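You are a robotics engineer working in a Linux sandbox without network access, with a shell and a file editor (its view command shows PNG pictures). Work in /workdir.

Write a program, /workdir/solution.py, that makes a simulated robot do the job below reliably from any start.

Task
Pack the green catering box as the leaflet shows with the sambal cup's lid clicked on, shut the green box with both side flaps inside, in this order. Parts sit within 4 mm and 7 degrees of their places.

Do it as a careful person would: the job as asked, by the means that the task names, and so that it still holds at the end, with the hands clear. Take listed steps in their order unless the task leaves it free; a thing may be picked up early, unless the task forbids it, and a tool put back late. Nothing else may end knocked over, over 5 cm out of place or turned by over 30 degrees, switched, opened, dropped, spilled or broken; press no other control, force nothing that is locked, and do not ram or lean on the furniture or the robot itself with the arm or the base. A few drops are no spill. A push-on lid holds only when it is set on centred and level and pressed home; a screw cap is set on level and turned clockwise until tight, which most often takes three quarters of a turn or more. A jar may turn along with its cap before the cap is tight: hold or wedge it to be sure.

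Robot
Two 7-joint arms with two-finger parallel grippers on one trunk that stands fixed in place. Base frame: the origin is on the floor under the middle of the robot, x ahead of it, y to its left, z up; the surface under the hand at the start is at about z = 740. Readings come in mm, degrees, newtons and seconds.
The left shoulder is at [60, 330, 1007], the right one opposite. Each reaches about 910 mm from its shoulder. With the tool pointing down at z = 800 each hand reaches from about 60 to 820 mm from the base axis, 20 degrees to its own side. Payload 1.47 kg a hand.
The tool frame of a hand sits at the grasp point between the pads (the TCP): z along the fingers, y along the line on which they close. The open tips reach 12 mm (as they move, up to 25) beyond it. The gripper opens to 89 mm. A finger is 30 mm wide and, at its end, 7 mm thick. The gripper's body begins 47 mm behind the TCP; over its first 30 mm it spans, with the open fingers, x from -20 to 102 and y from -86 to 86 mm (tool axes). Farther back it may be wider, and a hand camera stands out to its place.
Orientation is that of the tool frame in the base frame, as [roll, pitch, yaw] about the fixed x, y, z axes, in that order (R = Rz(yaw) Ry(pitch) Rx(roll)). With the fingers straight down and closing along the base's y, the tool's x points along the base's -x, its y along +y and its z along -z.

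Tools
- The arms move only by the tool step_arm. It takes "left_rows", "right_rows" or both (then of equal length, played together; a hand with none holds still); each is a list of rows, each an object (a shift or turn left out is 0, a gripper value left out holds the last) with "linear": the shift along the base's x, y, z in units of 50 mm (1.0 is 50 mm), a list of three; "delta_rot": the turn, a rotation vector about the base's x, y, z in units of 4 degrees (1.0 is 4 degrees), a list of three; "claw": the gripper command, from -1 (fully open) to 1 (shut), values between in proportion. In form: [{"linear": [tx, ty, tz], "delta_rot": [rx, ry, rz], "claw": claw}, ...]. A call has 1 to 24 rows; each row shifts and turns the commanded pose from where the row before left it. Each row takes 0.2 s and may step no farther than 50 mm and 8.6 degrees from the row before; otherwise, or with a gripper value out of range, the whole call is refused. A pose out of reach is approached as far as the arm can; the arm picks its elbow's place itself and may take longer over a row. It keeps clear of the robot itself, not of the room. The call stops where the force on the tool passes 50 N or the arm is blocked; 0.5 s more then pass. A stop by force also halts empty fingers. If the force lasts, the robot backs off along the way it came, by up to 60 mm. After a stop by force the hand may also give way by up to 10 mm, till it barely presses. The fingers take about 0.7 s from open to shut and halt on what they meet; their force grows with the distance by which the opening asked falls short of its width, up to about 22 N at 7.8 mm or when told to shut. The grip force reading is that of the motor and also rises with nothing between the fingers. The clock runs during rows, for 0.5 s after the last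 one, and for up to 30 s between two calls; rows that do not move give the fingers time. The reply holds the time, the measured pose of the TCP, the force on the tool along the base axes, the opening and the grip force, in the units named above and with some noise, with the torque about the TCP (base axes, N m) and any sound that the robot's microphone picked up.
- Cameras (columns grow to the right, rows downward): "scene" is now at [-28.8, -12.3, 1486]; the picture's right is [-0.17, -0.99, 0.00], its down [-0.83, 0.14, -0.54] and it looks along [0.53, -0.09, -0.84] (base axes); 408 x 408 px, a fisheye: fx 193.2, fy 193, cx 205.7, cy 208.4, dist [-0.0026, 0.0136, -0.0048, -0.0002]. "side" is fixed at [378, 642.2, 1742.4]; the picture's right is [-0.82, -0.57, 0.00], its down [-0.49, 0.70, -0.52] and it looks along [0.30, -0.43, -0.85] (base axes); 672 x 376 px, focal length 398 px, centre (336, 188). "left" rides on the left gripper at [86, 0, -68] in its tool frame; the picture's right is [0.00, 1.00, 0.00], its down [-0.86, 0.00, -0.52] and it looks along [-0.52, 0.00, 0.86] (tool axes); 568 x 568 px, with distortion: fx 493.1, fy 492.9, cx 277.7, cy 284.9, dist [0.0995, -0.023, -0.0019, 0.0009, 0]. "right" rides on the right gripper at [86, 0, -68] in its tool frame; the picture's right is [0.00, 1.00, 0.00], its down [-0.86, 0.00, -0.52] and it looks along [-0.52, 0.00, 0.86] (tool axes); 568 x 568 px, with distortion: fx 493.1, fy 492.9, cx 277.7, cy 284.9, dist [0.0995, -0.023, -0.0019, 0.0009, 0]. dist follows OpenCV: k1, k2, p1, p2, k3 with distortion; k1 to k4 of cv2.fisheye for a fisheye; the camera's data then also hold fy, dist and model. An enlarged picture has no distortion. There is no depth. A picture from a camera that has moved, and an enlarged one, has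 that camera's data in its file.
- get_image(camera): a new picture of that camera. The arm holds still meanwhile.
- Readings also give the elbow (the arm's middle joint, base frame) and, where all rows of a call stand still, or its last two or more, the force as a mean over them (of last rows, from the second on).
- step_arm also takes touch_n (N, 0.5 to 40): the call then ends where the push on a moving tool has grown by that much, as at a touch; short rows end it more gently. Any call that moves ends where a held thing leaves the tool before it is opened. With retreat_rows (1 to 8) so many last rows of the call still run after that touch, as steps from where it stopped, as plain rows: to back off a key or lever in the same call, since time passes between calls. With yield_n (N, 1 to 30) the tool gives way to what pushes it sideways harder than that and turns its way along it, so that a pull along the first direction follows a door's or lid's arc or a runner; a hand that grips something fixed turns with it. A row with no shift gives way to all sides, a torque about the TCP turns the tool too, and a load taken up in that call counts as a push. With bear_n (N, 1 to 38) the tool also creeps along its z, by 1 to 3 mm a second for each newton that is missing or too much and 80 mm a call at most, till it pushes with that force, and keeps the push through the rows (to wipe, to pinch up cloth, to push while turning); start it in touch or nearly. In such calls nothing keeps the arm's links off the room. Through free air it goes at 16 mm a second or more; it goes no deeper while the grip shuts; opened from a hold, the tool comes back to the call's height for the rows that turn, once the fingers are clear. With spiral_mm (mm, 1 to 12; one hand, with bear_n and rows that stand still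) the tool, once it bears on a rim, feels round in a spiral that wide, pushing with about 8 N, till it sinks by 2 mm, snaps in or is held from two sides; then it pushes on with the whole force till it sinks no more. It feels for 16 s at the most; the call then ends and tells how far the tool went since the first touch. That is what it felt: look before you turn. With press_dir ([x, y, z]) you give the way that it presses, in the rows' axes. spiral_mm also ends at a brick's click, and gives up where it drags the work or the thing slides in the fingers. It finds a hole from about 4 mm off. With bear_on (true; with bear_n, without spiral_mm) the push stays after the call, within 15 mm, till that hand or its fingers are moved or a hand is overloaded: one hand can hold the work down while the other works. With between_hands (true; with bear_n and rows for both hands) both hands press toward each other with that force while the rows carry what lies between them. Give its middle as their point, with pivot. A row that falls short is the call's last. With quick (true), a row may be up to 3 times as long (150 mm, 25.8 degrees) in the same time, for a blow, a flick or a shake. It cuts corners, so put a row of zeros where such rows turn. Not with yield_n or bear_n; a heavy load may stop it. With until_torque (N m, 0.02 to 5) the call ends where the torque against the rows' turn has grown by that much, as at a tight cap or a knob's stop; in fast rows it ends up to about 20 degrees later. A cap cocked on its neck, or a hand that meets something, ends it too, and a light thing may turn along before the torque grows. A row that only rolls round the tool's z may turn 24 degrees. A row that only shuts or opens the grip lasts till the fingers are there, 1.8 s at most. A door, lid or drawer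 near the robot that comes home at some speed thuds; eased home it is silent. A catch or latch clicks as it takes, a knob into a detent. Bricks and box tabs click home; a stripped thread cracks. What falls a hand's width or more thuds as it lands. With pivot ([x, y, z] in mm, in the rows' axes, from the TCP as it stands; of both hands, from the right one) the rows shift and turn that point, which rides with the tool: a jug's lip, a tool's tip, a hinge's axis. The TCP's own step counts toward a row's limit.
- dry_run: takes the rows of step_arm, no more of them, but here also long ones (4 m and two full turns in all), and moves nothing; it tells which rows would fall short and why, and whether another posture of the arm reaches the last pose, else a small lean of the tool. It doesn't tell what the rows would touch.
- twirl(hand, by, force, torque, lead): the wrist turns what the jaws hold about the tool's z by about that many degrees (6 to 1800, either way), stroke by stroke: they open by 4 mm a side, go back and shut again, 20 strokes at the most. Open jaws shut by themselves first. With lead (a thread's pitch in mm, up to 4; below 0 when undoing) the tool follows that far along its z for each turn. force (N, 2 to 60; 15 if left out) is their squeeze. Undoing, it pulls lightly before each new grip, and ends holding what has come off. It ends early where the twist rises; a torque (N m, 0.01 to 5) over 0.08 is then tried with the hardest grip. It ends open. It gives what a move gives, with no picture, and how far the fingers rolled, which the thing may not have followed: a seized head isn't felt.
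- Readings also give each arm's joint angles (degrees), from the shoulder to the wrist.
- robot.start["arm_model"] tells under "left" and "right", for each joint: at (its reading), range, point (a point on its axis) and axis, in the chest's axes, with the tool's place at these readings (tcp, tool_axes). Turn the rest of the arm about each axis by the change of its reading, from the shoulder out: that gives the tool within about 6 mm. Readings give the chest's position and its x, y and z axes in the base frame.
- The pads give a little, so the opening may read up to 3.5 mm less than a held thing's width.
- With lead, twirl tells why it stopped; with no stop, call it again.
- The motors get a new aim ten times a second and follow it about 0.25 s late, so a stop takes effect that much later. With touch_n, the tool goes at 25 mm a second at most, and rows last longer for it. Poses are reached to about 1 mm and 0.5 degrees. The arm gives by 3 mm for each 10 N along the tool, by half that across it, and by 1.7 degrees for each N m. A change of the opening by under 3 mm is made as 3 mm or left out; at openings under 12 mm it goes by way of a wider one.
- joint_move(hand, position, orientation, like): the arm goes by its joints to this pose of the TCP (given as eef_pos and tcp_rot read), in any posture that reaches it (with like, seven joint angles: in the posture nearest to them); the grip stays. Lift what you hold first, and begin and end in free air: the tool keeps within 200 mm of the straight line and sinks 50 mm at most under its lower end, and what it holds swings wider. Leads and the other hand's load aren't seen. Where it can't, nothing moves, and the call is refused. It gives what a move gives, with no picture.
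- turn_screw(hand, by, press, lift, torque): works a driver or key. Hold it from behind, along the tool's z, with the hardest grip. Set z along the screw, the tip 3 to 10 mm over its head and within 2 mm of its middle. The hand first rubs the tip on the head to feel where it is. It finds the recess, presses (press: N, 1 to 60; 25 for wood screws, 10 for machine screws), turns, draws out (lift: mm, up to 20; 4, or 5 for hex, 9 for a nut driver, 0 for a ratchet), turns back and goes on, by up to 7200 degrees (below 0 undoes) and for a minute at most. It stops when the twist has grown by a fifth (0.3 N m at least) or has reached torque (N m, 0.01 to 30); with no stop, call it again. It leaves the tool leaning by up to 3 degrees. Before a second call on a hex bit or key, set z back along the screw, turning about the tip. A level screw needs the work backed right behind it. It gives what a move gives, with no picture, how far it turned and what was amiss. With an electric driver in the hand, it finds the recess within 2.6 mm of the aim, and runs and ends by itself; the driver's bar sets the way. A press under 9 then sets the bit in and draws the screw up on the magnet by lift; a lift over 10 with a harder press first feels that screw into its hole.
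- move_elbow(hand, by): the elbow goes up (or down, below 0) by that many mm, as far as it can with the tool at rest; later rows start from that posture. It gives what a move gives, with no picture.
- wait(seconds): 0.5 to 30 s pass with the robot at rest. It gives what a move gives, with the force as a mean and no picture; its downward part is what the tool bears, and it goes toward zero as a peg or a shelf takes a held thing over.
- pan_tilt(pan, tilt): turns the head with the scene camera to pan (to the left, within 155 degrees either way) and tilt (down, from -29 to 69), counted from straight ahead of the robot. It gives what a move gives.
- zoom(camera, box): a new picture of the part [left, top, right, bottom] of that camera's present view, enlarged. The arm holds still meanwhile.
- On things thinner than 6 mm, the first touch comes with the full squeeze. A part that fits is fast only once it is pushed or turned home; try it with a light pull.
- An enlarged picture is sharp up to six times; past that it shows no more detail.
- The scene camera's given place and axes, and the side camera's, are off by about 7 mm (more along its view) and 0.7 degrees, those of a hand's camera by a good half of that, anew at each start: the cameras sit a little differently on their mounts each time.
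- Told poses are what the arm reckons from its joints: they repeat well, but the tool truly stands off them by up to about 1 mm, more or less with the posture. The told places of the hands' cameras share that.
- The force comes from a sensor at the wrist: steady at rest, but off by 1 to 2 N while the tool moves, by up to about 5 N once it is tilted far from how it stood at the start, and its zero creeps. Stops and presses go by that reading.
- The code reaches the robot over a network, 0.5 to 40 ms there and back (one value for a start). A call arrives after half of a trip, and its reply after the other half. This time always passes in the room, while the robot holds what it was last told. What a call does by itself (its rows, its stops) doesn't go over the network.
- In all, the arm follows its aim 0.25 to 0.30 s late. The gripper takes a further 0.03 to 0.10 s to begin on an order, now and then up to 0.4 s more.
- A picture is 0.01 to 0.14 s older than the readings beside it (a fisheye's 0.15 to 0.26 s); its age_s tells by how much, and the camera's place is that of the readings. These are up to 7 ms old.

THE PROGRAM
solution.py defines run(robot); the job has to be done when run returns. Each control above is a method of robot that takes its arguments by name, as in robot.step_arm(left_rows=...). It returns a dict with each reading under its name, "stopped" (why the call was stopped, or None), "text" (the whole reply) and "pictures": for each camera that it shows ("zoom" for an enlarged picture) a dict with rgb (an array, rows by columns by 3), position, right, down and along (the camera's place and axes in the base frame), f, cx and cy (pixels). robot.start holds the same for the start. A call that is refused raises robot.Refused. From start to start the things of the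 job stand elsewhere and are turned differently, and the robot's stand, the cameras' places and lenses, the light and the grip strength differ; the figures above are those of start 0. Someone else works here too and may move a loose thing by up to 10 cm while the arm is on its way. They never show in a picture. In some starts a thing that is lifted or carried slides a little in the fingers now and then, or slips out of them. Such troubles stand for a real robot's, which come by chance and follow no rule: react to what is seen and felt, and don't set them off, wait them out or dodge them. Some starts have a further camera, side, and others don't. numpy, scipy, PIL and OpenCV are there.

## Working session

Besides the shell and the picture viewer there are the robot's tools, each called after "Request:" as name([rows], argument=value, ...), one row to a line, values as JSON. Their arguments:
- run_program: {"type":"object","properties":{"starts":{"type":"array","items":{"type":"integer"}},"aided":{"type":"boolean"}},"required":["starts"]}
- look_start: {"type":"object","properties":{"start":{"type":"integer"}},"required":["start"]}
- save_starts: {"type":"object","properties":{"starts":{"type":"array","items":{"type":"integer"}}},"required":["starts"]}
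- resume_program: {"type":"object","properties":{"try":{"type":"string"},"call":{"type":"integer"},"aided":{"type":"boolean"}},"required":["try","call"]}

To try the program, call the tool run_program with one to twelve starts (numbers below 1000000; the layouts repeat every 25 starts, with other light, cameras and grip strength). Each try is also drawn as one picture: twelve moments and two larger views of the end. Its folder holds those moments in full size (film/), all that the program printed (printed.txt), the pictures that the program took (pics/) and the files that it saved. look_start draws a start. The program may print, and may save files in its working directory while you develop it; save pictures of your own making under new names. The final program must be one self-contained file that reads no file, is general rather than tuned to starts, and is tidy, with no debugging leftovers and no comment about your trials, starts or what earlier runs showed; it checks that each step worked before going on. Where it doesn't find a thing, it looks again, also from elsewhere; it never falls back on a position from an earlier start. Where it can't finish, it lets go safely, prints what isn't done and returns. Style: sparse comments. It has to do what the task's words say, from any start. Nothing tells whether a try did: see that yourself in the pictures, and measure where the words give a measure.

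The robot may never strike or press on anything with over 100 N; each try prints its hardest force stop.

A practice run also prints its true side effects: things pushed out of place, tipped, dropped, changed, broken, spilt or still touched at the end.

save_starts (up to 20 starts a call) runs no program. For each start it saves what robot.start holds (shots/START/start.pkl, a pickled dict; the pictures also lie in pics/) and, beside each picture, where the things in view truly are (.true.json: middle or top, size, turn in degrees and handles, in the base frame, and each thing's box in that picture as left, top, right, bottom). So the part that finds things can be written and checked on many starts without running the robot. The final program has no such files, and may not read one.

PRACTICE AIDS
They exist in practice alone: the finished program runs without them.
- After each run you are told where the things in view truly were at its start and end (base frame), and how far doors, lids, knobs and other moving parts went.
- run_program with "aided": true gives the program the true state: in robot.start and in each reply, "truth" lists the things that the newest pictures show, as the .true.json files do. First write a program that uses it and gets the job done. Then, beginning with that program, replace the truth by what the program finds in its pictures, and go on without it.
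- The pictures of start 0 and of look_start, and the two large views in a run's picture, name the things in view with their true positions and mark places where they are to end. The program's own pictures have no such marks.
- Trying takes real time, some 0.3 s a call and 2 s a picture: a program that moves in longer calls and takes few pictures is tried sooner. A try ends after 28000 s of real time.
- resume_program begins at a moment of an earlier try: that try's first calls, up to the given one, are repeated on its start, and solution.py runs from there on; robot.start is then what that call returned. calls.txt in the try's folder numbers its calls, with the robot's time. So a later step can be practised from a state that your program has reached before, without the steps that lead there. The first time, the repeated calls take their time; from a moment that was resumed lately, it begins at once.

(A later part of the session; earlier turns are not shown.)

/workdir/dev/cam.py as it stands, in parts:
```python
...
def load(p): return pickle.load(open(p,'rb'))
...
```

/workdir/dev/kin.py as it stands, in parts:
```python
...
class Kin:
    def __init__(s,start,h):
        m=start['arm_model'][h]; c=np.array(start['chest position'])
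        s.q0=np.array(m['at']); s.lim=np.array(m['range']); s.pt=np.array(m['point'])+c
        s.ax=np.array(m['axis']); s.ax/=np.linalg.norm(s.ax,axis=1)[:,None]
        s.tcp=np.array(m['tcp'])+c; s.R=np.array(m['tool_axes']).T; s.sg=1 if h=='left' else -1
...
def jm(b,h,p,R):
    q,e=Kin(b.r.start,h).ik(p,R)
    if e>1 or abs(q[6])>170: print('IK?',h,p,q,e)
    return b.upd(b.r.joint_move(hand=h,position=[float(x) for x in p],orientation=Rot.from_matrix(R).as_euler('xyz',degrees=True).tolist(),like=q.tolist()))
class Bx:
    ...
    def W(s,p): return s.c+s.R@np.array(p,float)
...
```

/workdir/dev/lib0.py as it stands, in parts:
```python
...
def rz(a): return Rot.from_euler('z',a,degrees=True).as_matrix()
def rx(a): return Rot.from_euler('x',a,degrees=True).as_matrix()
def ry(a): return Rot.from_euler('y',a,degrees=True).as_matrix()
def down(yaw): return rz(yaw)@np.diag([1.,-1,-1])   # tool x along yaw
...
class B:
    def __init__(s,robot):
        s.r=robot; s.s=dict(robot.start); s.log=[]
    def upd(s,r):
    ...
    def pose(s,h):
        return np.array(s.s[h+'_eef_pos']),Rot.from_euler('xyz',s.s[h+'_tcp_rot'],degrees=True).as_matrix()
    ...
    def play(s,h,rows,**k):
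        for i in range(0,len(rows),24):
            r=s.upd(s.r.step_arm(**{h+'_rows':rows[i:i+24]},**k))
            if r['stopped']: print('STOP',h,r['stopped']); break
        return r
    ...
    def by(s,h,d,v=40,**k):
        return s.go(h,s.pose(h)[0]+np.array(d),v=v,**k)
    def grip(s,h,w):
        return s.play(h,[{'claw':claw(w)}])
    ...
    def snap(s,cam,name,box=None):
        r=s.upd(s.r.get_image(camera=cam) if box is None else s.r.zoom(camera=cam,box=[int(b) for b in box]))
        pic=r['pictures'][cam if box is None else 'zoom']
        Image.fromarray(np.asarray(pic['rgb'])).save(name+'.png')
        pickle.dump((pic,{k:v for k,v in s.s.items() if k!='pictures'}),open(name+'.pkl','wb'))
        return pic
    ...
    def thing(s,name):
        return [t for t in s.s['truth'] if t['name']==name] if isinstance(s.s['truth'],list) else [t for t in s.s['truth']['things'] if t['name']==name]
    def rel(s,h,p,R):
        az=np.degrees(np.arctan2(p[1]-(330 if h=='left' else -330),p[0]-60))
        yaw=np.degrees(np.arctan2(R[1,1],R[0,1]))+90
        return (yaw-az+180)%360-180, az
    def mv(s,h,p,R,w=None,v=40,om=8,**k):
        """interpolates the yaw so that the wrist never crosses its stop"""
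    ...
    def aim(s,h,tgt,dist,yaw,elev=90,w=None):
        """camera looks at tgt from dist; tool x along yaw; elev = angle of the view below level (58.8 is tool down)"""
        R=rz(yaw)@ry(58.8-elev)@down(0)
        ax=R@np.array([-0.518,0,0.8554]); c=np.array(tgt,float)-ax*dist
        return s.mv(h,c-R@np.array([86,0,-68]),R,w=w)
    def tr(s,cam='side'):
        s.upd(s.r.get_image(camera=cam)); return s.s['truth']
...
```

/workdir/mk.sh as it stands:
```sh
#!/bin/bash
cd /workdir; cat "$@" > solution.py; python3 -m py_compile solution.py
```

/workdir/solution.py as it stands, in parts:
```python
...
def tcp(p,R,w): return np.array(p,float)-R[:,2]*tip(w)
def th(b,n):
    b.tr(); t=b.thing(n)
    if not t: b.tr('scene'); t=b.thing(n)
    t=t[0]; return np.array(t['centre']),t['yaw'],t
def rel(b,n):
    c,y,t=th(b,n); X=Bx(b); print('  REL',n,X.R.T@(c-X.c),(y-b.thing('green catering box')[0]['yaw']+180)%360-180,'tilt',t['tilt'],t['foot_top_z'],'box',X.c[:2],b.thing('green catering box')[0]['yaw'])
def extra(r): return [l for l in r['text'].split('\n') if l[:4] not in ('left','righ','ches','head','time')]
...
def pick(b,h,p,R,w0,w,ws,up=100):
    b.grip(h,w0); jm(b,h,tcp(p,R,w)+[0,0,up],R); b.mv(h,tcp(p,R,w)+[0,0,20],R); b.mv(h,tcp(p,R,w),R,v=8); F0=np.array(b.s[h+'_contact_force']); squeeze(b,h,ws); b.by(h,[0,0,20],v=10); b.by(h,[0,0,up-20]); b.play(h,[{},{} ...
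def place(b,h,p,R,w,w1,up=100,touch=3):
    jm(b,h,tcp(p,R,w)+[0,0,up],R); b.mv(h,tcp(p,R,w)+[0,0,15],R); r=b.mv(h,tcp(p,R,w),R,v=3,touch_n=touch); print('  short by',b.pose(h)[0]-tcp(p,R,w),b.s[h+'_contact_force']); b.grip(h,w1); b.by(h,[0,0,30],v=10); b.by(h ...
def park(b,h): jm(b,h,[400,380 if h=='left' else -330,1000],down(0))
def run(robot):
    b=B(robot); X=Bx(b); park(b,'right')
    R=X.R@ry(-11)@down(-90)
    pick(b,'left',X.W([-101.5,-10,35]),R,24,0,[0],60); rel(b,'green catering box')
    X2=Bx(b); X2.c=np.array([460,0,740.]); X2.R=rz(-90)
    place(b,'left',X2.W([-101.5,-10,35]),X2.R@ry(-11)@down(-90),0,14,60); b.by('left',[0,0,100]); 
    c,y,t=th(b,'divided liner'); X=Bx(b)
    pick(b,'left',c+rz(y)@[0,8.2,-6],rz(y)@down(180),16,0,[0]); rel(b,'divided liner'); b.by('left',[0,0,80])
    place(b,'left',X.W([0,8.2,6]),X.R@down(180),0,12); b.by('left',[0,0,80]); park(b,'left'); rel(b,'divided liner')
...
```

View /workdir/t.png

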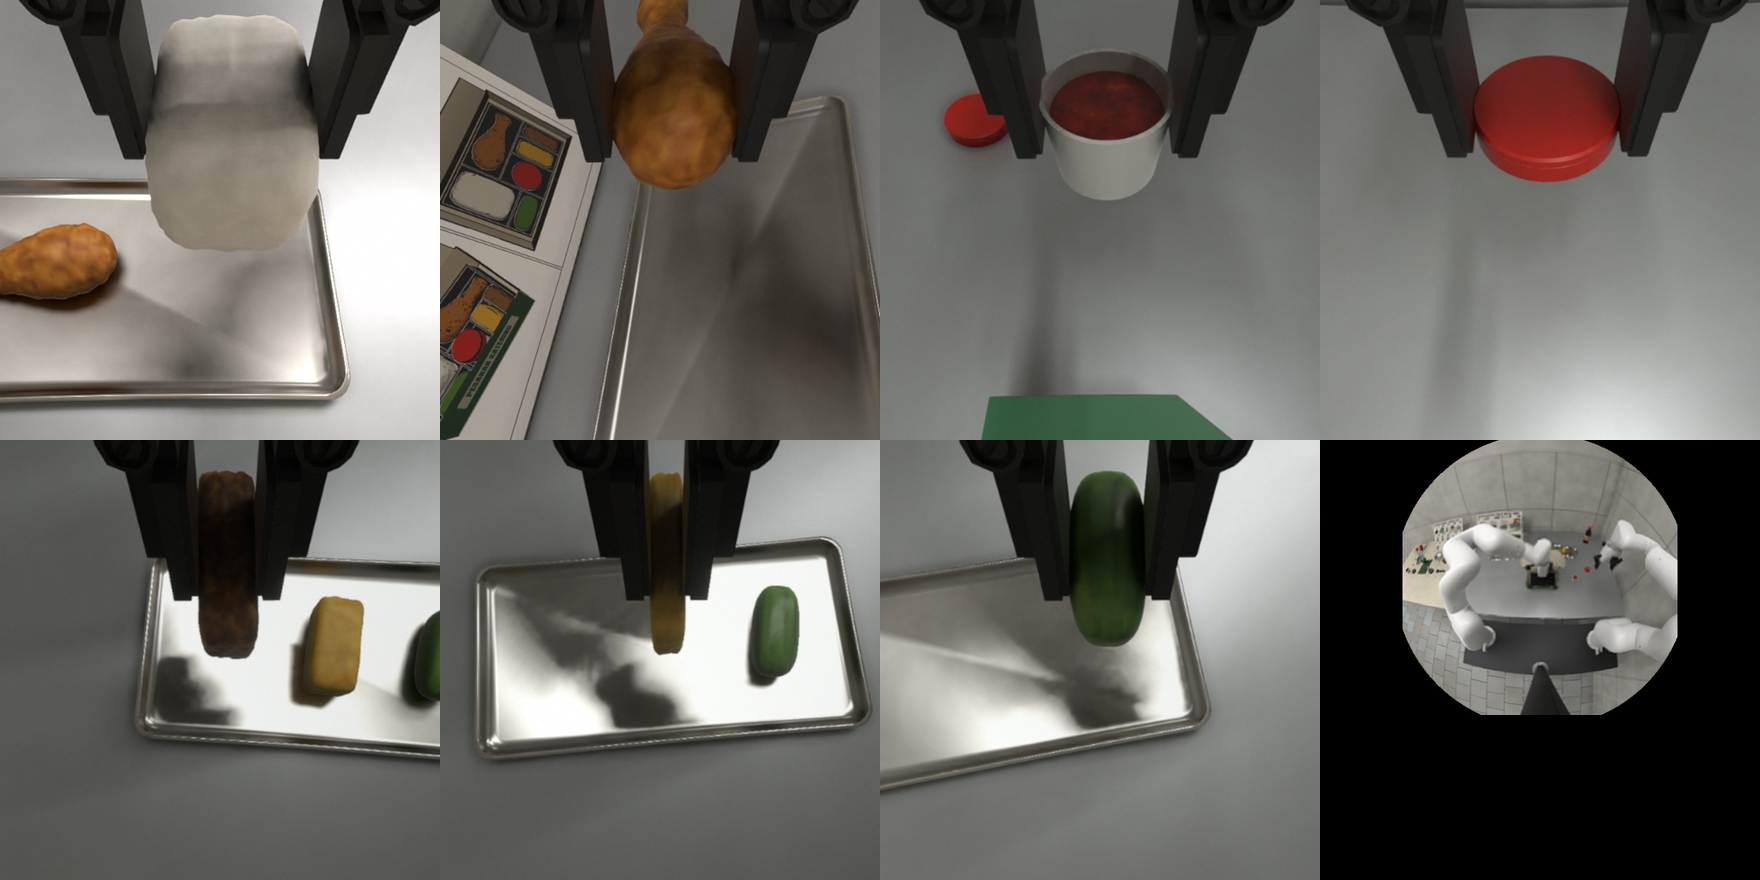

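```bash
cd /workdir; python3 - <<'E'
s=open('dev/e4.py').read()
a=s.index('def run(robot)'); open('dev/e4lib.py','w').write(s[:a].replace("    jm(b,h,tcp(p,R,w)+[0,0,up],R); b.mv(h,tcp(p,R,w)+[0,0,15],R);","    q=b.pose(h); b.mv(h,[min(q[0][0],620),q[0][1],1010],q[1]); jm(b,h,np.r_[tcp(p,R,w)[:2],1010],R); b.mv(h,tcp(p,R,w)+[0,0,15],R);").replace("b.by(h,[0,0,up-20])\ndef park","b.by(h,[0,0,190])\ndef park").replace("def th(b,n):\n    b.tr(); t=b.thing(n)","def th(b,n,new=True):\n    if new: b.tr()\n    t=b.thing(n)").replace("def rel(b,n):\n    c,y,t=th(b,n)","def rel(b,n,new=True):\n    c,y,t=th(b,n,new)"))
E
sed -i "s/if r\['stopped'\]: print('STOP',h,r\['stopped'\]); break/if r['stopped']: print('STOP',h,r['stopped'][:75]); break/" dev/lib0.py
cat > dev/e4.py <<'E'
def run(robot):
    b=B(robot)
    c,y,t=th(b,'paper rice parcel'); X=Bx(b)
    pick(b,'left',c+[0,0,4],rz(y)@down(90),70,54,[50])
    place(b,'left',X.W([-55.8,17.7,28]),X.R@down(-90),54,57); park(b,'left'); rel(b,'paper rice parcel')
    c,y,t=th(b,'fried drumstick',0); X=Bx(b); G=rx(22)@down(180)
    pick(b,'left',c+rz(y)@[-24,0,0]+rz(y)@G[:,2]*6,rz(y)@G,60,40,[37])
    place(b,'left',X.W([30.9-24,33.5,27])+X.R@G[:,2]*6,X.R@G,40,45); park(b,'left'); rel(b,'fried drumstick')
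    c,y,t=th(b,'sambal cup',0); X=Bx(b)
    pick(b,'right',c+[0,0,3],down(90),60,40,[38])
    place(b,'right',X.W([0.4,-24.5,20]),X.R@down(180),40,46); park(b,'right'); rel(b,'sambal cup')
    c,y,t=th(b,'sambal cup lid',0); c2=th(b,'sambal cup',0)[0]
    pick(b,'right',c+[0,0,-3],down(90),60,45,[43])
    place(b,'right',c2+[0,0,15-8+2],X.R@down(180),45,51,touch=5); park(b,'right'); rel(b,'sambal cup lid')
    b.grip('right',0); R=X.R@down(180); jm(b,'right',tcp(c2+[0,0,220],R,0),R); b.mv('right',tcp(c2+[0,0,28],R,0),R)
    for f in (3,6,10,15,20):
        r=b.play('right',[{}]*8,bear_n=f); print('press',b.pose('right')[0][2]-24.5,b.s['right_contact_force'],extra(r))
    b.by('right',[0,0,220]); park(b,'right'); rel(b,'sambal cup lid'); rel(b,'sambal cup',0)
    G=rx(20)@down(90)
    c,y,t=th(b,'fried tempeh',0); X=Bx(b)
    pick(b,'right',c+rz(y)@[0,3,7],rz(y)@G,40,21,[18])
    place(b,'right',X.W([72.8,-25+3,33.5]),X.R@G,21,25); park(b,'right'); rel(b,'fried tempeh')
    c,y,t=th(b,'fried tofu',0); X=Bx(b)
    pick(b,'right',c+rz(y)@[0,3,7],rz(y)@G,44,27,[22])
    place(b,'right',X.W([42.4,-25+3,42]),X.R@G,27,31); park(b,'right'); rel(b,'fried tofu')
    c,y,t=th(b,'baby cucumber',0); X=Bx(b); G=ry(20)@down(0)
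    pick(b,'right',c+rz(y)@[-3,0,0],rz(y)@ry(-20)@down(0),44,26,[23.5])
    place(b,'right',X.W([-55.6+3,-38.8,34]),X.R@rz(180)@rx(8)@ry(-20)@down(0),26,30); park(b,'right')
    b.aim('right',X.W([0,0,20]),300,60,85); b.snap('right','packed')
    for n in ('divided liner','paper rice parcel','fried drumstick','sambal cup','sambal cup lid','fried tempeh','fried tofu','baby cucumber'): rel(b,n,0)
    park(b,'right')
E
./mk.sh dev/lib0.py dev/kin.py dev/e4lib.py dev/e4.py; sed -i 's/s.r=robot; s.s=dict(robot.start)/s.r=robot; s.s=dict(robot.start); s.r.start.setdefault("arm_model",ARM)/' solution.py; python3 - <<'E'
import pickle
d=pickle.load(open('/workdir/shots/7/start.pkl','rb'))
s=open('/workdir/dev/lib0.py').read().replace('s.r=robot; s.s=dict(robot.start)','s.r=robot; s.s=dict(robot.start); s.r.start.setdefault("arm_model",ARM)')
open('/workdir/dev/lib0.py','w').write('ARM='+repr(d['arm_model'])+'\n'+s)
E
./mk.sh dev/lib0.py dev/kin.py dev/e4lib.py dev/e4.py
```

```text
(no output)
```

Request:
resume_program(try="014_start7", call=37, aided=true)

```text
start 7: the program ran to its end; ended at 242 s after 133 calls; force stops 0; side effects: none; picture: runs/015_start7/film.png
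truly, at the start (base frame, mm): green catering box middle [572.0, 22.0, 769.0], turned -91.0 degrees; divided liner middle [423.0, 340.0, 753.0], turned -163.0 degrees; paper rice parcel middle [718.0, 375.0, 764.0], turned -89.0 degrees; baby cucumber middle [787.0, -109.0, 756.0], turned -25.0 degrees; fried drumstick middle [719.0, 265.0, 760.0], turned -81.0 degrees; sambal cup middle [488.0, -226.0, 755.0], turned -159.0 degrees; fried tofu middle [771.0, -172.0, 758.0], turned -110.0 degrees; fried tempeh middle [754.0, -233.0, 760.0], turned -101.0 degrees; sambal cup lid middle [581.0, -344.0, 745.0], turned 122.0 degrees; lid side flap middle [654.0, -103.0, 856.0], turned to -0.0 degrees (shut 101.0, open 0.0); lid side flap middle [658.0, 143.0, 856.0], turned to -0.0 degrees (shut 101.0, open 0.0); box lid middle [658.0, 20.0, 865.0], turned to -8.1 degrees (shut 97.0, open 0.0); shallow steel dish middle [771.0, -172.0, 746.0], turned -105.0 degrees; shallow steel dish middle [719.0, 310.0, 746.0], turned -89.0 degrees
truly, at the end (base frame, mm): green catering box middle [462.0, 0.0, 769.0], turned -90.0 degrees; divided liner middle [460.0, -1.0, 754.0], turned -90.0 degrees; paper rice parcel middle [717.0, 375.0, 764.0], turned -88.0 degrees; baby cucumber middle [416.0, 57.0, 756.0], turned 84.0 degrees; fried drumstick middle [496.0, -29.0, 760.0], turned -90.0 degrees; sambal cup middle [439.0, 0.0, 759.0], turned -158.0 degrees; fried tofu middle [770.0, -170.0, 758.0], turned -108.0 degrees; fried tempeh middle [438.0, -72.0, 759.0], turned -90.0 degrees; sambal cup lid middle [589.0, -362.0, 745.0], turned -30.0 degrees; lid side flap middle [555.0, -123.0, 854.0], turned to -0.0 degrees (shut 101.0, open 0.0); lid side flap middle [554.0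, 123.0, 853.0], turned to -1.2 degrees (shut 101.0, open 0.0); box lid middle [557.0, 0.0, 862.0], turned to -15.9 degrees (shut 97.0, open 0.0); shallow steel dish middle [719.0, 310.0, 746.0], turned -89.0 degrees
truly, parts that move: lid side flap turns from 101 (shut) to 0 (open) degrees: -0 at the start, -0 to -0 on the way, -0 at the end; lid side flap turns from 101 (shut) to 0 (open) degrees: -0 at the start, -0 to -0 on the way, -0 at the end; box lid turns from 97 (shut) to 0 (open) degrees: -8.1 at the start, -15.9 to -7.9 on the way, -15.9 at the end; lid side flap turns from 101 (shut) to 0 (open) degrees: -0 at the start, -0 to -0 on the way, -0 at the end; lid side flap turns from 101 (shut) to 0 (open) degrees: -0 at the start, -0 to -0 on the way, -0 at the end; lid side flap turns from 101 (shut) to 0 (open) degrees: -0 at the start, -0 to -0 on the way, -0 at the end; lid side flap turns from 101 (shut) to 0 (open) degrees: -0 at the start, -0 to -0 on the way, -0 at the end; lid side flap turns from 101 (shut) to 0 (open) degrees: -0 at the start, -0 to -0 on the way, -0 at the end
e tool; the commanded p
  weight [ 0.1 -0.1 -0.1] 50.0
  short by [-0.4 -0.  -0.7] [0.2, 0.2, 0.3]
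  REL paper rice parcel [-375.  255.   24.] 2.0 tilt 0 [744.0, 784.0] box [462.   0.] -90.0
  sq [(37, 38.8, 4.5)]
  weight [ 0.   0.  -1.1] 38.8
STOP left stopped in row 5 (left hand): the force on the tool changed by as much as w
  short by [1.  0.6 2.6] [0.4, 0.4, -0.8]
  REL fried drumstick [29. 34. 20.] 0.0 tilt 0 [744.0, 776.0] box [462.   0.] -90.0
  sq [(38, 39.6, 17.4)]
  weight [-0.3 -0.1 -0.4] 39.6
  short by [-0.8  0.7  1.3] [0.0, 0.8, 1.6]
  REL sambal cup [ -0. -25.  19.] -69.0 tilt 0 [744.0, 774.0] box [462.   0.] -90.0
  sq [(43, 44.4, 18.2)]
  weight [-0.2 -0.1 -0. ] 44.4
STOP right stopped in row 4 (right hand): the held thing left the tool; the commanded 
  short by [ 1.2  0.3 -0.6] [0.0, 0.3, -0.2]
  REL sambal cup lid [362. 127.   5.] 60.0 tilt 180 [740.0, 750.0] box [462.   0.] -90.0
press 775.5 [-0.3, 0.6, -0.1] []
press 767.3 [-1.6, -1.0, 7.0] []
press 767.3 [-3.1, -1.6, 10.6] []
press 767.1 [-3.6, -3.5, 16.0] []
press 767.1 [-5.3, -3.8, 21.2] []
  REL sambal cup lid [362. 127.   5.] 60.0 tilt 180 [740.0, 750.0] box [462.   0.] -90.0
  REL sambal cup [ -0. -24.  19.] -68.0 tilt 0 [744.0, 774.0] box [462.   0.] -90.0
  sq [(18, 19.6, 3.3)]
  weight [-0.  -0.1 -0.3] 19.6
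  short by [-0.2  0.6 -0.6] [-0.1, 0.2, -0.3]
  REL fried tempeh [ 72. -24.  19.] 0.0 tilt 0 [744.0, 775.0] box [462.   0.] -90.0
  sq [(22, 22.8, 2.1)]
STOP right stopped in row 2 (right hand): the held thing left the tool; the commanded 
  weight [-0.3 -0.   0. ] 21.6
  short by [-1.3  0.1  0.4] [-0.1, 0.0, -0.1]
  REL fried tofu [170. 308.  18.] -18.0 tilt 0 [744.0, 773.0] box [462.   0.] -90.0
  sq [(23.5, 24.4, 1.3)]
  weight [-0.  -0.1 -0.5] 24.4
  short by [-0.1 -0.4  0.5] [-0.3, 0.3, -0.8]
  REL divided liner [ 1. -2. 14.] 0.0 tilt 0 [741.0, 767.0] box [462.   0.] -90.0
  REL paper rice parcel [-375.  255.   24.] 2.0 tilt 0 [744.0, 784.0] box [462.   0.] -90.0
  REL fried drumstick [29. 34. 20.] 0.0 tilt 0 [744.0, 776.0] box [462.   0.] -90.0
  REL sambal cup [ -0. -23.  19.] -68.0 tilt 0 [744.0, 774.0] box [462.   0.] -90.0
  REL sambal cup lid [362. 127.   5.] 60.0 tilt 180 [740.0, 750.0] box [462.   0.] -90.0
  REL fried tempeh [ 72. -24.  19.] 0.0 tilt 0 [744.0, 775.0] box [462.   0.] -90.0
  REL fried tofu [170. 308.  18.] -18.0 tilt 0 [744.0, 773.0] box [462.   0.] -90.0
  REL baby cucumber [-57. -46.  16.] 174.0 tilt 0 [744.0, 768.0] box [462.   0.] -90.0
```

```bash
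cd /workdir && ls && wc -l dev/* && cat mk.sh && cat mo.py
```

```text
__pycache__
dev
m_side0.png
m_side12.png
m_side24.png
mk.sh
mo.py
mont.py
pics
runs
shots
solution.py
start0
summ.py
summ.txt
t.png
t1.png
   41 dev/cam.py
   18 dev/e1.py
   24 dev/e2.py
   22 dev/e3.py
   31 dev/e4.py
   20 dev/e4lib.py
   45 dev/kin.py
   84 dev/lib0.py
   12 dev/truth.py
  297 total
#!/bin/bash
cd /workdir; cat "$@" > solution.py; python3 -m py_compile solution.py
import sys
from PIL import Image
# mo.py dir cols size names... (suffix :r rotates by 180)
d,cols,size=sys.argv[1],int(sys.argv[2]),int(sys.argv[3]); names=sys.argv[4:]
ims=[]
for n in names:
    r=n.endswith(':r'); n=n[:-2] if r else n
    im=Image.open(f'{d}/{n}' + ('' if n.endswith('.png') else '.png')).convert('RGB')
    if r: im=im.rotate(180)
    ims.append(im.resize((size,round(size*im.height/im.width)),Image.LANCZOS))
h=max(i.height for i in ims); rows=(len(ims)+cols-1)//cols
M=Image.new('RGB',(size*cols,h*rows))
for i,im in enumerate(ims): M.paste(im,((i%cols)*size,(i//cols)*h))
M.save('/workdir/t.png')
```

```bash
cd /workdir && cat dev/lib0.py dev/kin.py dev/cam.py dev/truth.py
```

```text
ARM={'left': {'at': [39.2, -16.77, -14.64, 119.84, -4.33, 76.52, -153.78], 'range': [[-175.0, 175.0], [-116.0, 118.0], [-175.0, 175.0], [-3.0, 181.0], [-175.0, 175.0], [-95.0, 178.0], [-175.0, 175.0]], 'point': [[60.0, 330.0, 0.0], [60.0, 330.0, 0.0], [-5.5, 383.4, 280.5], [40.6, 363.0, 295.2], [358.2, 213.4, 290.1], [358.2, 213.4, 290.1], [426.4, 180.0, 193.0]], 'axis': [[0.0, 0.0, -1.0], [0.632, 0.775, 0.0], [0.2236, -0.1824, -0.9575], [0.4239, 0.9028, -0.073], [-0.8726, 0.4286, 0.2343], [0.441, 0.8975, 0.0005], [0.0008, -0.0009, 1.0]], 'slides': [False, False, False, False, False, False, False], 'tcp': [426.2, 180.1, 43.2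], 'tool_axes': [[-1.0, -0.0009, 0.0008], [-0.0009, 1.0, 0.0009], [-0.0008, 0.0009, -1.0]]}, 'right': {'at': [83.21, -18.84, -50.34, 118.21, -14.9, 74.55, -141.47], 'range': [[-175.0, 175.0], [-116.0, 118.0], [-175.0, 175.0], [-3.0, 181.0], [-175.0, 175.0], [-95.0, 178.0], [-175.0, 175.0]], 'point': [[60.0, -330.0, 0.0], [60.0, -330.0, 0.0], [48.8, -424.0, 277.3], [92.7, -397.2, 288.1], [379.2, -195.0, 269.3], [379.2, -195.0, 269.3], [438.7, -147.6, 172.4]], 'axis': [[0.0, 0.0, 1.0], [-0.993, 0.1182, 0.0], [-0.0382, -0.3207, 0.9464], [-0.5476, 0.7989, 0.2486], [0.7546, 0.5999, -0.2657], [-0.6222, 0.7829, 0.0007], [0.0002, 0.001, -1.0]], 'slides': [False, False, False, False, False, False, False], 'tcp': [438.7, -147.5, 22.6], 'tool_axes': [[-1.0, 0.0009, -0.0002], [0.0009, 1.0, 0.001], [0.0002, 0.001, -1.0]]}}
import numpy as np, pickle, time
from PIL import Image
from scipy.spatial.transform import Rotation as Rot
np.set_printoptions(precision=1, suppress=True, linewidth=200)
def rz(a): return Rot.from_euler('z',a,degrees=True).as_matrix()
def rx(a): return Rot.from_euler('x',a,degrees=True).as_matrix()
def ry(a): return Rot.from_euler('y',a,degrees=True).as_matrix()
def down(yaw): return rz(yaw)@np.diag([1.,-1,-1])   # tool x along yaw
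def claw(w): return float(np.clip(1-2*w/88.9,-1,1))
class B:
    def __init__(s,robot):
        s.r=robot; s.s=dict(robot.start); s.r.start.setdefault("arm_model",ARM); s.log=[]
    def upd(s,r):
        s.s.update(r); return r
    def pose(s,h):
        return np.array(s.s[h+'_eef_pos']),Rot.from_euler('xyz',s.s[h+'_tcp_rot'],degrees=True).as_matrix()
    def rows(s,h,p=None,R=None,w=None,v=40,om=7,n=None,frm=None,rv=None):
        p0,R0=frm or s.pose(h)
        d=(np.array(p,float)-p0) if p is not None else np.zeros(3)
        if rv is None: rv=Rot.from_matrix(R@R0.T).as_rotvec(degrees=True) if R is not None else np.zeros(3)
        rv=np.array(rv,float)
        n=n or int(max(1,np.ceil(np.linalg.norm(d)/v),np.ceil(np.linalg.norm(rv)/om)))
        row={'linear':(d/n/50).tolist(),'delta_rot':(rv/n/4).tolist()}
        if w is not None: row['claw']=claw(w)
        return [dict(row) for _ in range(n)]
    def play(s,h,rows,**k):
        for i in range(0,len(rows),24):
            r=s.upd(s.r.step_arm(**{h+'_rows':rows[i:i+24]},**k))
            if r['stopped']: print('STOP',h,r['stopped'][:75]); break
        return r
    def go(s,h,p=None,R=None,w=None,v=40,om=7,rv=None,**k):
        return s.play(h,s.rows(h,p,R,w,v,om,rv=rv),**k)
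    def by(s,h,d,v=40,**k):
        return s.go(h,s.pose(h)[0]+np.array(d),v=v,**k)
    def grip(s,h,w):
        return s.play(h,[{'claw':claw(w)}])
    def show(s,h,t=''):
        print(t,h,'t',s.s['time'],'p',s.s[h+'_eef_pos'],s.s[h+'_tcp_rot'],'F',s.s[h+'_contact_force'],'w',s.s[h+'_grip_width'],s.s[h+'_finger_force'],'q',s.s[h+'_joint angles'])
    def snap(s,cam,name,box=None):
        r=s.upd(s.r.get_image(camera=cam) if box is None else s.r.zoom(camera=cam,box=[int(b) for b in box]))
        pic=r['pictures'][cam if box is None else 'zoom']
        Image.fromarray(np.asarray(pic['rgb'])).save(name+'.png')
        pickle.dump((pic,{k:v for k,v in s.s.items() if k!='pictures'}),open(name+'.pkl','wb'))
        return pic
    def zoomat(s,cam,p,half,name):
        c=s.r.start['pictures'][cam] if cam in s.r.start['pictures'] else s.snap(cam,'tmp')
        d=np.array(p)-c['position']; z=d@c['along']
        u=c['cx']+c['f']*(d@c['right'])/z; v=c['cy']+c['f']*(d@c['down'])/z; hh=half*c['f']/z
        H,W=c['rgb'].shape[:2]
        return s.snap(cam,name,[max(0,u-hh*W/H),max(0,v-hh),min(W,u+hh*W/H),min(H,v+hh)])
    def thing(s,name):
        return [t for t in s.s['truth'] if t['name']==name] if isinstance(s.s['truth'],list) else [t for t in s.s['truth']['things'] if t['name']==name]
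    def rel(s,h,p,R):
        az=np.degrees(np.arctan2(p[1]-(330 if h=='left' else -330),p[0]-60))
        yaw=np.degrees(np.arctan2(R[1,1],R[0,1]))+90
        return (yaw-az+180)%360-180, az
    def mv(s,h,p,R,w=None,v=40,om=8,**k):
        """interpolates the yaw so that the wrist never crosses its stop"""
        p=np.array(p,float); p0,R0=s.pose(h)
        r0,a0=s.rel(h,p0,R0); r1,a1=s.rel(h,p,R)
        q7=s.s[h+'_joint angles'][6]*(1 if h=='left' else -1)
        r0+=360*np.round((q7-r0)/360)
        y0,y1=r0+a0,r1+a1
        T0,T1=rz(-y0)@R0,rz(-y1)@R
        tv=Rot.from_matrix(T1@T0.T).as_rotvec()
        n=int(max(1,np.ceil(np.linalg.norm(p-p0)/v),np.ceil((abs(y1-y0)+np.degrees(np.linalg.norm(tv)))/om)))
        rows=[];Rp=R0
        for i in range(1,n+1):
            Rn=rz(y0+(y1-y0)*i/n)@Rot.from_rotvec(tv*i/n).as_matrix()@T0
            row={'linear':((p-p0)/n/50).tolist(),'delta_rot':(Rot.from_matrix(Rn@Rp.T).as_rotvec(degrees=True)/4).tolist()}
            if w is not None: row['claw']=claw(w)
            rows.append(row); Rp=Rn
        return s.play(h,rows,**k)
    def aim(s,h,tgt,dist,yaw,elev=90,w=None):
        """camera looks at tgt from dist; tool x along yaw; elev = angle of the view below level (58.8 is tool down)"""
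        R=rz(yaw)@ry(58.8-elev)@down(0)
        ax=R@np.array([-0.518,0,0.8554]); c=np.array(tgt,float)-ax*dist
        return s.mv(h,c-R@np.array([86,0,-68]),R,w=w)
    def tr(s,cam='side'):
        s.upd(s.r.get_image(camera=cam)); return s.s['truth']
    def hinges(s,t=''):
        T=s.tr()
        print(t,[(x['centre'][:2],x['yaw'],x['tilt']) for x in T if 'green' in x['name']],'lid',[x['now'] for x in T if x['name']=='box lid'],'flaps',[x['now'] for x in sorted([x for x in T if 'lid side' in x['name']],key=lambda x:-x['centre'][1])])
def rotv(ax,a):
    """rotation matrices about the fixed unit axis ax by the angles a (radians, any shape)"""
    K=np.array([[0,-ax[2],ax[1]],[ax[2],0,-ax[0]],[-ax[1],ax[0],0]])
    a=np.asarray(a)[...,None,None]
    return np.eye(3)+np.sin(a)*K+(1-np.cos(a))*(K@K)
class Kin:
    def __init__(s,start,h):
        m=start['arm_model'][h]; c=np.array(start['chest position'])
        s.q0=np.array(m['at']); s.lim=np.array(m['range']); s.pt=np.array(m['point'])+c
        s.ax=np.array(m['axis']); s.ax/=np.linalg.norm(s.ax,axis=1)[:,None]
        s.tcp=np.array(m['tcp'])+c; s.R=np.array(m['tool_axes']).T; s.sg=1 if h=='left' else -1
    def fk(s,q):
        q=np.radians(np.asarray(q,float)-s.q0); R=np.broadcast_to(np.eye(3),q.shape[:-1]+(3,3)); t=np.zeros(q.shape[:-1]+(3,)); P=[];A=[]
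        for i in range(7):
            P.append(R@s.pt[i]+t); A.append(R@s.ax[i])
            R=R@rotv(s.ax[i],q[...,i]); t=P[-1]-R@s.pt[i]
        return R@s.tcp+t,R@s.R,np.stack(P,-2),np.stack(A,-2)
    def swivel(s,q):
        p,R,P,A=s.fk(q); d=P[...,4,:]-P[...,0,:]; d/=np.linalg.norm(d,axis=-1,keepdims=True)
        side=np.cross([0,0,1.],d); side/=np.linalg.norm(side,axis=-1,keepdims=True); up=np.cross(d,side); e=P[...,3,:]-P[...,0,:]
        return s.sg*np.degrees(np.arctan2((e*side).sum(-1),(e*up).sum(-1)))
    def ik(s,p,R,it=25):
        """posture with the elbow up; returns joints and the miss (mm)"""
        p=np.asarray(p,float); d=p-s.pt[0]; az=np.degrees(np.arctan2(d[1],d[0])); yaw=np.degrees(np.arctan2(R[1,1],R[0,1]))+90
        q=np.array([-s.sg*az,10,0,100,0,70,s.sg*((yaw-az+180)%360-180)])
        for i in range(it):
            t,Q,P,A=s.fk(q); e=np.r_[p-t,250*Rot.from_matrix(R@Q.T).as_rotvec()]
            J=np.vstack([np.cross(A,t-P).T,250*A.T]); J[:,2]=0
            dq=np.degrees(J.T@np.linalg.solve(J@J.T+100*np.eye(6),e)); q=q+dq*min(1,25/max(1e-9,abs(dq).max()))
            q[3]=max(q[3],28)
        q[6]=(q[6]+180)%360-180
        return q,np.linalg.norm(e)
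def jm(b,h,p,R):
    q,e=Kin(b.r.start,h).ik(p,R)
    if e>1 or abs(q[6])>170: print('IK?',h,p,q,e)
    return b.upd(b.r.joint_move(hand=h,position=[float(x) for x in p],orientation=Rot.from_matrix(R).as_euler('xyz',degrees=True).tolist(),like=q.tolist()))
class Bx:
    def __init__(s,b):
        t=b.thing('green catering box')[0]; s.R=rz(t['yaw']); s.c=np.array(t['centre'][:2]+[740.])
    def W(s,p): return s.c+s.R@np.array(p,float)
    def flap(s,sg,u,l,fold,phi=105,off=0):
        f,ph=np.radians(fold),np.radians(phi)
        es=np.array([0,-np.cos(ph),np.sin(ph)]); n=np.array([0,-np.sin(ph),-np.cos(ph)])
        eu=np.array([sg*np.cos(f),0,0])+n*np.sin(f); en=np.array([sg*np.sin(f),0,0])-n*np.cos(f)
        return s.W(np.array([sg*102.5,69.5,57])+l*es+u*eu+off*en)
import numpy as np, cv2, pickle
from scipy.spatial.transform import Rotation as Rot
np.set_printoptions(precision=1, suppress=True, linewidth=200)
def proj(pic,P):
    P=np.asarray(P,float); d=P-pic['position']
    x,y,z=d@pic['right'],d@pic['down'],d@pic['along']
    f=pic['f']; fy=pic.get('fy',f); m=pic.get('model')
    if m=='fisheye':
        r=np.hypot(x,y); t=np.arctan2(r,z); k=pic['dist']
        s=t*(1+k[0]*t**2+k[1]*t**4+k[2]*t**6+k[3]*t**8)/np.maximum(r,1e-9); a,b=x*s,y*s
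    else:
        a,b=x/z,y/z
        if 'dist' in pic:
            k1,k2,p1,p2,k3=pic['dist']; r2=a*a+b*b; g=1+k1*r2+k2*r2*r2+k3*r2**3
            a,b=a*g+2*p1*a*b+p2*(r2+2*a*a),b*g+p1*(r2+2*b*b)+2*p2*a*b
    return np.stack([pic['cx']+f*a,pic['cy']+fy*b],-1)
def rect(pic,o,ex,ey,xr,yr,s=4,grid=10):
    """picture of the plane o+x*ex+y*ey; y up"""
    xs=np.arange(xr[0],xr[1],1/s); ys=np.arange(yr[1],yr[0],-1/s)
    X,Y=np.meshgrid(xs,ys); P=np.asarray(o,float)+X[...,None]*np.asarray(ex,float)+Y[...,None]*np.asarray(ey,float)
    uv=proj(pic,P).astype(np.float32)
    im=cv2.remap(np.ascontiguousarray(pic['rgb']),uv[...,0],uv[...,1],cv2.INTER_CUBIC)
    if grid:
        o_=im.copy()
        for x in range(int(np.ceil(xr[0]/grid))*grid,int(xr[1]),grid):
            u=int(round((x-xr[0])*s)); cv2.line(o_,(u,0),(u,im.shape[0]),(0,255,255),1)
            if x%(2*grid)==0: cv2.putText(im,str(x),(u+1,12),0,0.4,(255,0,0),1); cv2.putText(o_,str(x),(u+1,12),0,0.4,(255,0,0),1)
        for y in range(int(np.ceil(yr[0]/grid))*grid,int(yr[1]),grid):
            v=int(round((yr[1]-y)*s)); cv2.line(o_,(0,v),(im.shape[1],v),(0,255,255),1)
            if y%(2*grid)==0: cv2.putText(im,str(y),(1,v-1),0,0.4,(255,0,0),1); cv2.putText(o_,str(y),(1,v-1),0,0.4,(255,0,0),1)
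        im=cv2.addWeighted(im,0.7,o_,0.3,0)
    return im
def load(p): return pickle.load(open(p,'rb'))
def pose(s,h): return np.array(s[h+'_eef_pos']),Rot.from_euler('xyz',s[h+'_tcp_rot'],degrees=True).as_matrix()
def save(ims,cols,path='/workdir/t.png'):
    h=max(i.shape[0] for i in ims); w=max(i.shape[1] for i in ims); rows=(len(ims)+cols-1)//cols
    M=np.zeros((h*rows,w*cols,3),np.uint8)
    for k,i in enumerate(ims):
        if i.ndim==2: i=np.dstack([i]*3)
        M[k//cols*h:k//cols*h+i.shape[0],k%cols*w:k%cols*w+i.shape[1]]=i
    cv2.imwrite(path,M[...,::-1])
import json,pickle,numpy as np
def truth(s):
    T={}
    for c in ['scene','right','left','side']:
        try: j=json.load(open(f'/workdir/shots/{s}/pics/000_{c}.true.json'))
        except: continue
        for t in j['things']:
            n=t['name']
            if n=='shallow steel dish': n+=str(int(t['size'][0]))
            T[n]=t
    return T
SHORT={'green catering box':'box','divided liner':'liner','paper rice parcel':'rice','fried drumstick':'drum','sambal cup':'cup','sambal cup lid':'cap','fried tofu':'tofu','fried tempeh':'tempeh','baby cucumber':'cuke'}
```

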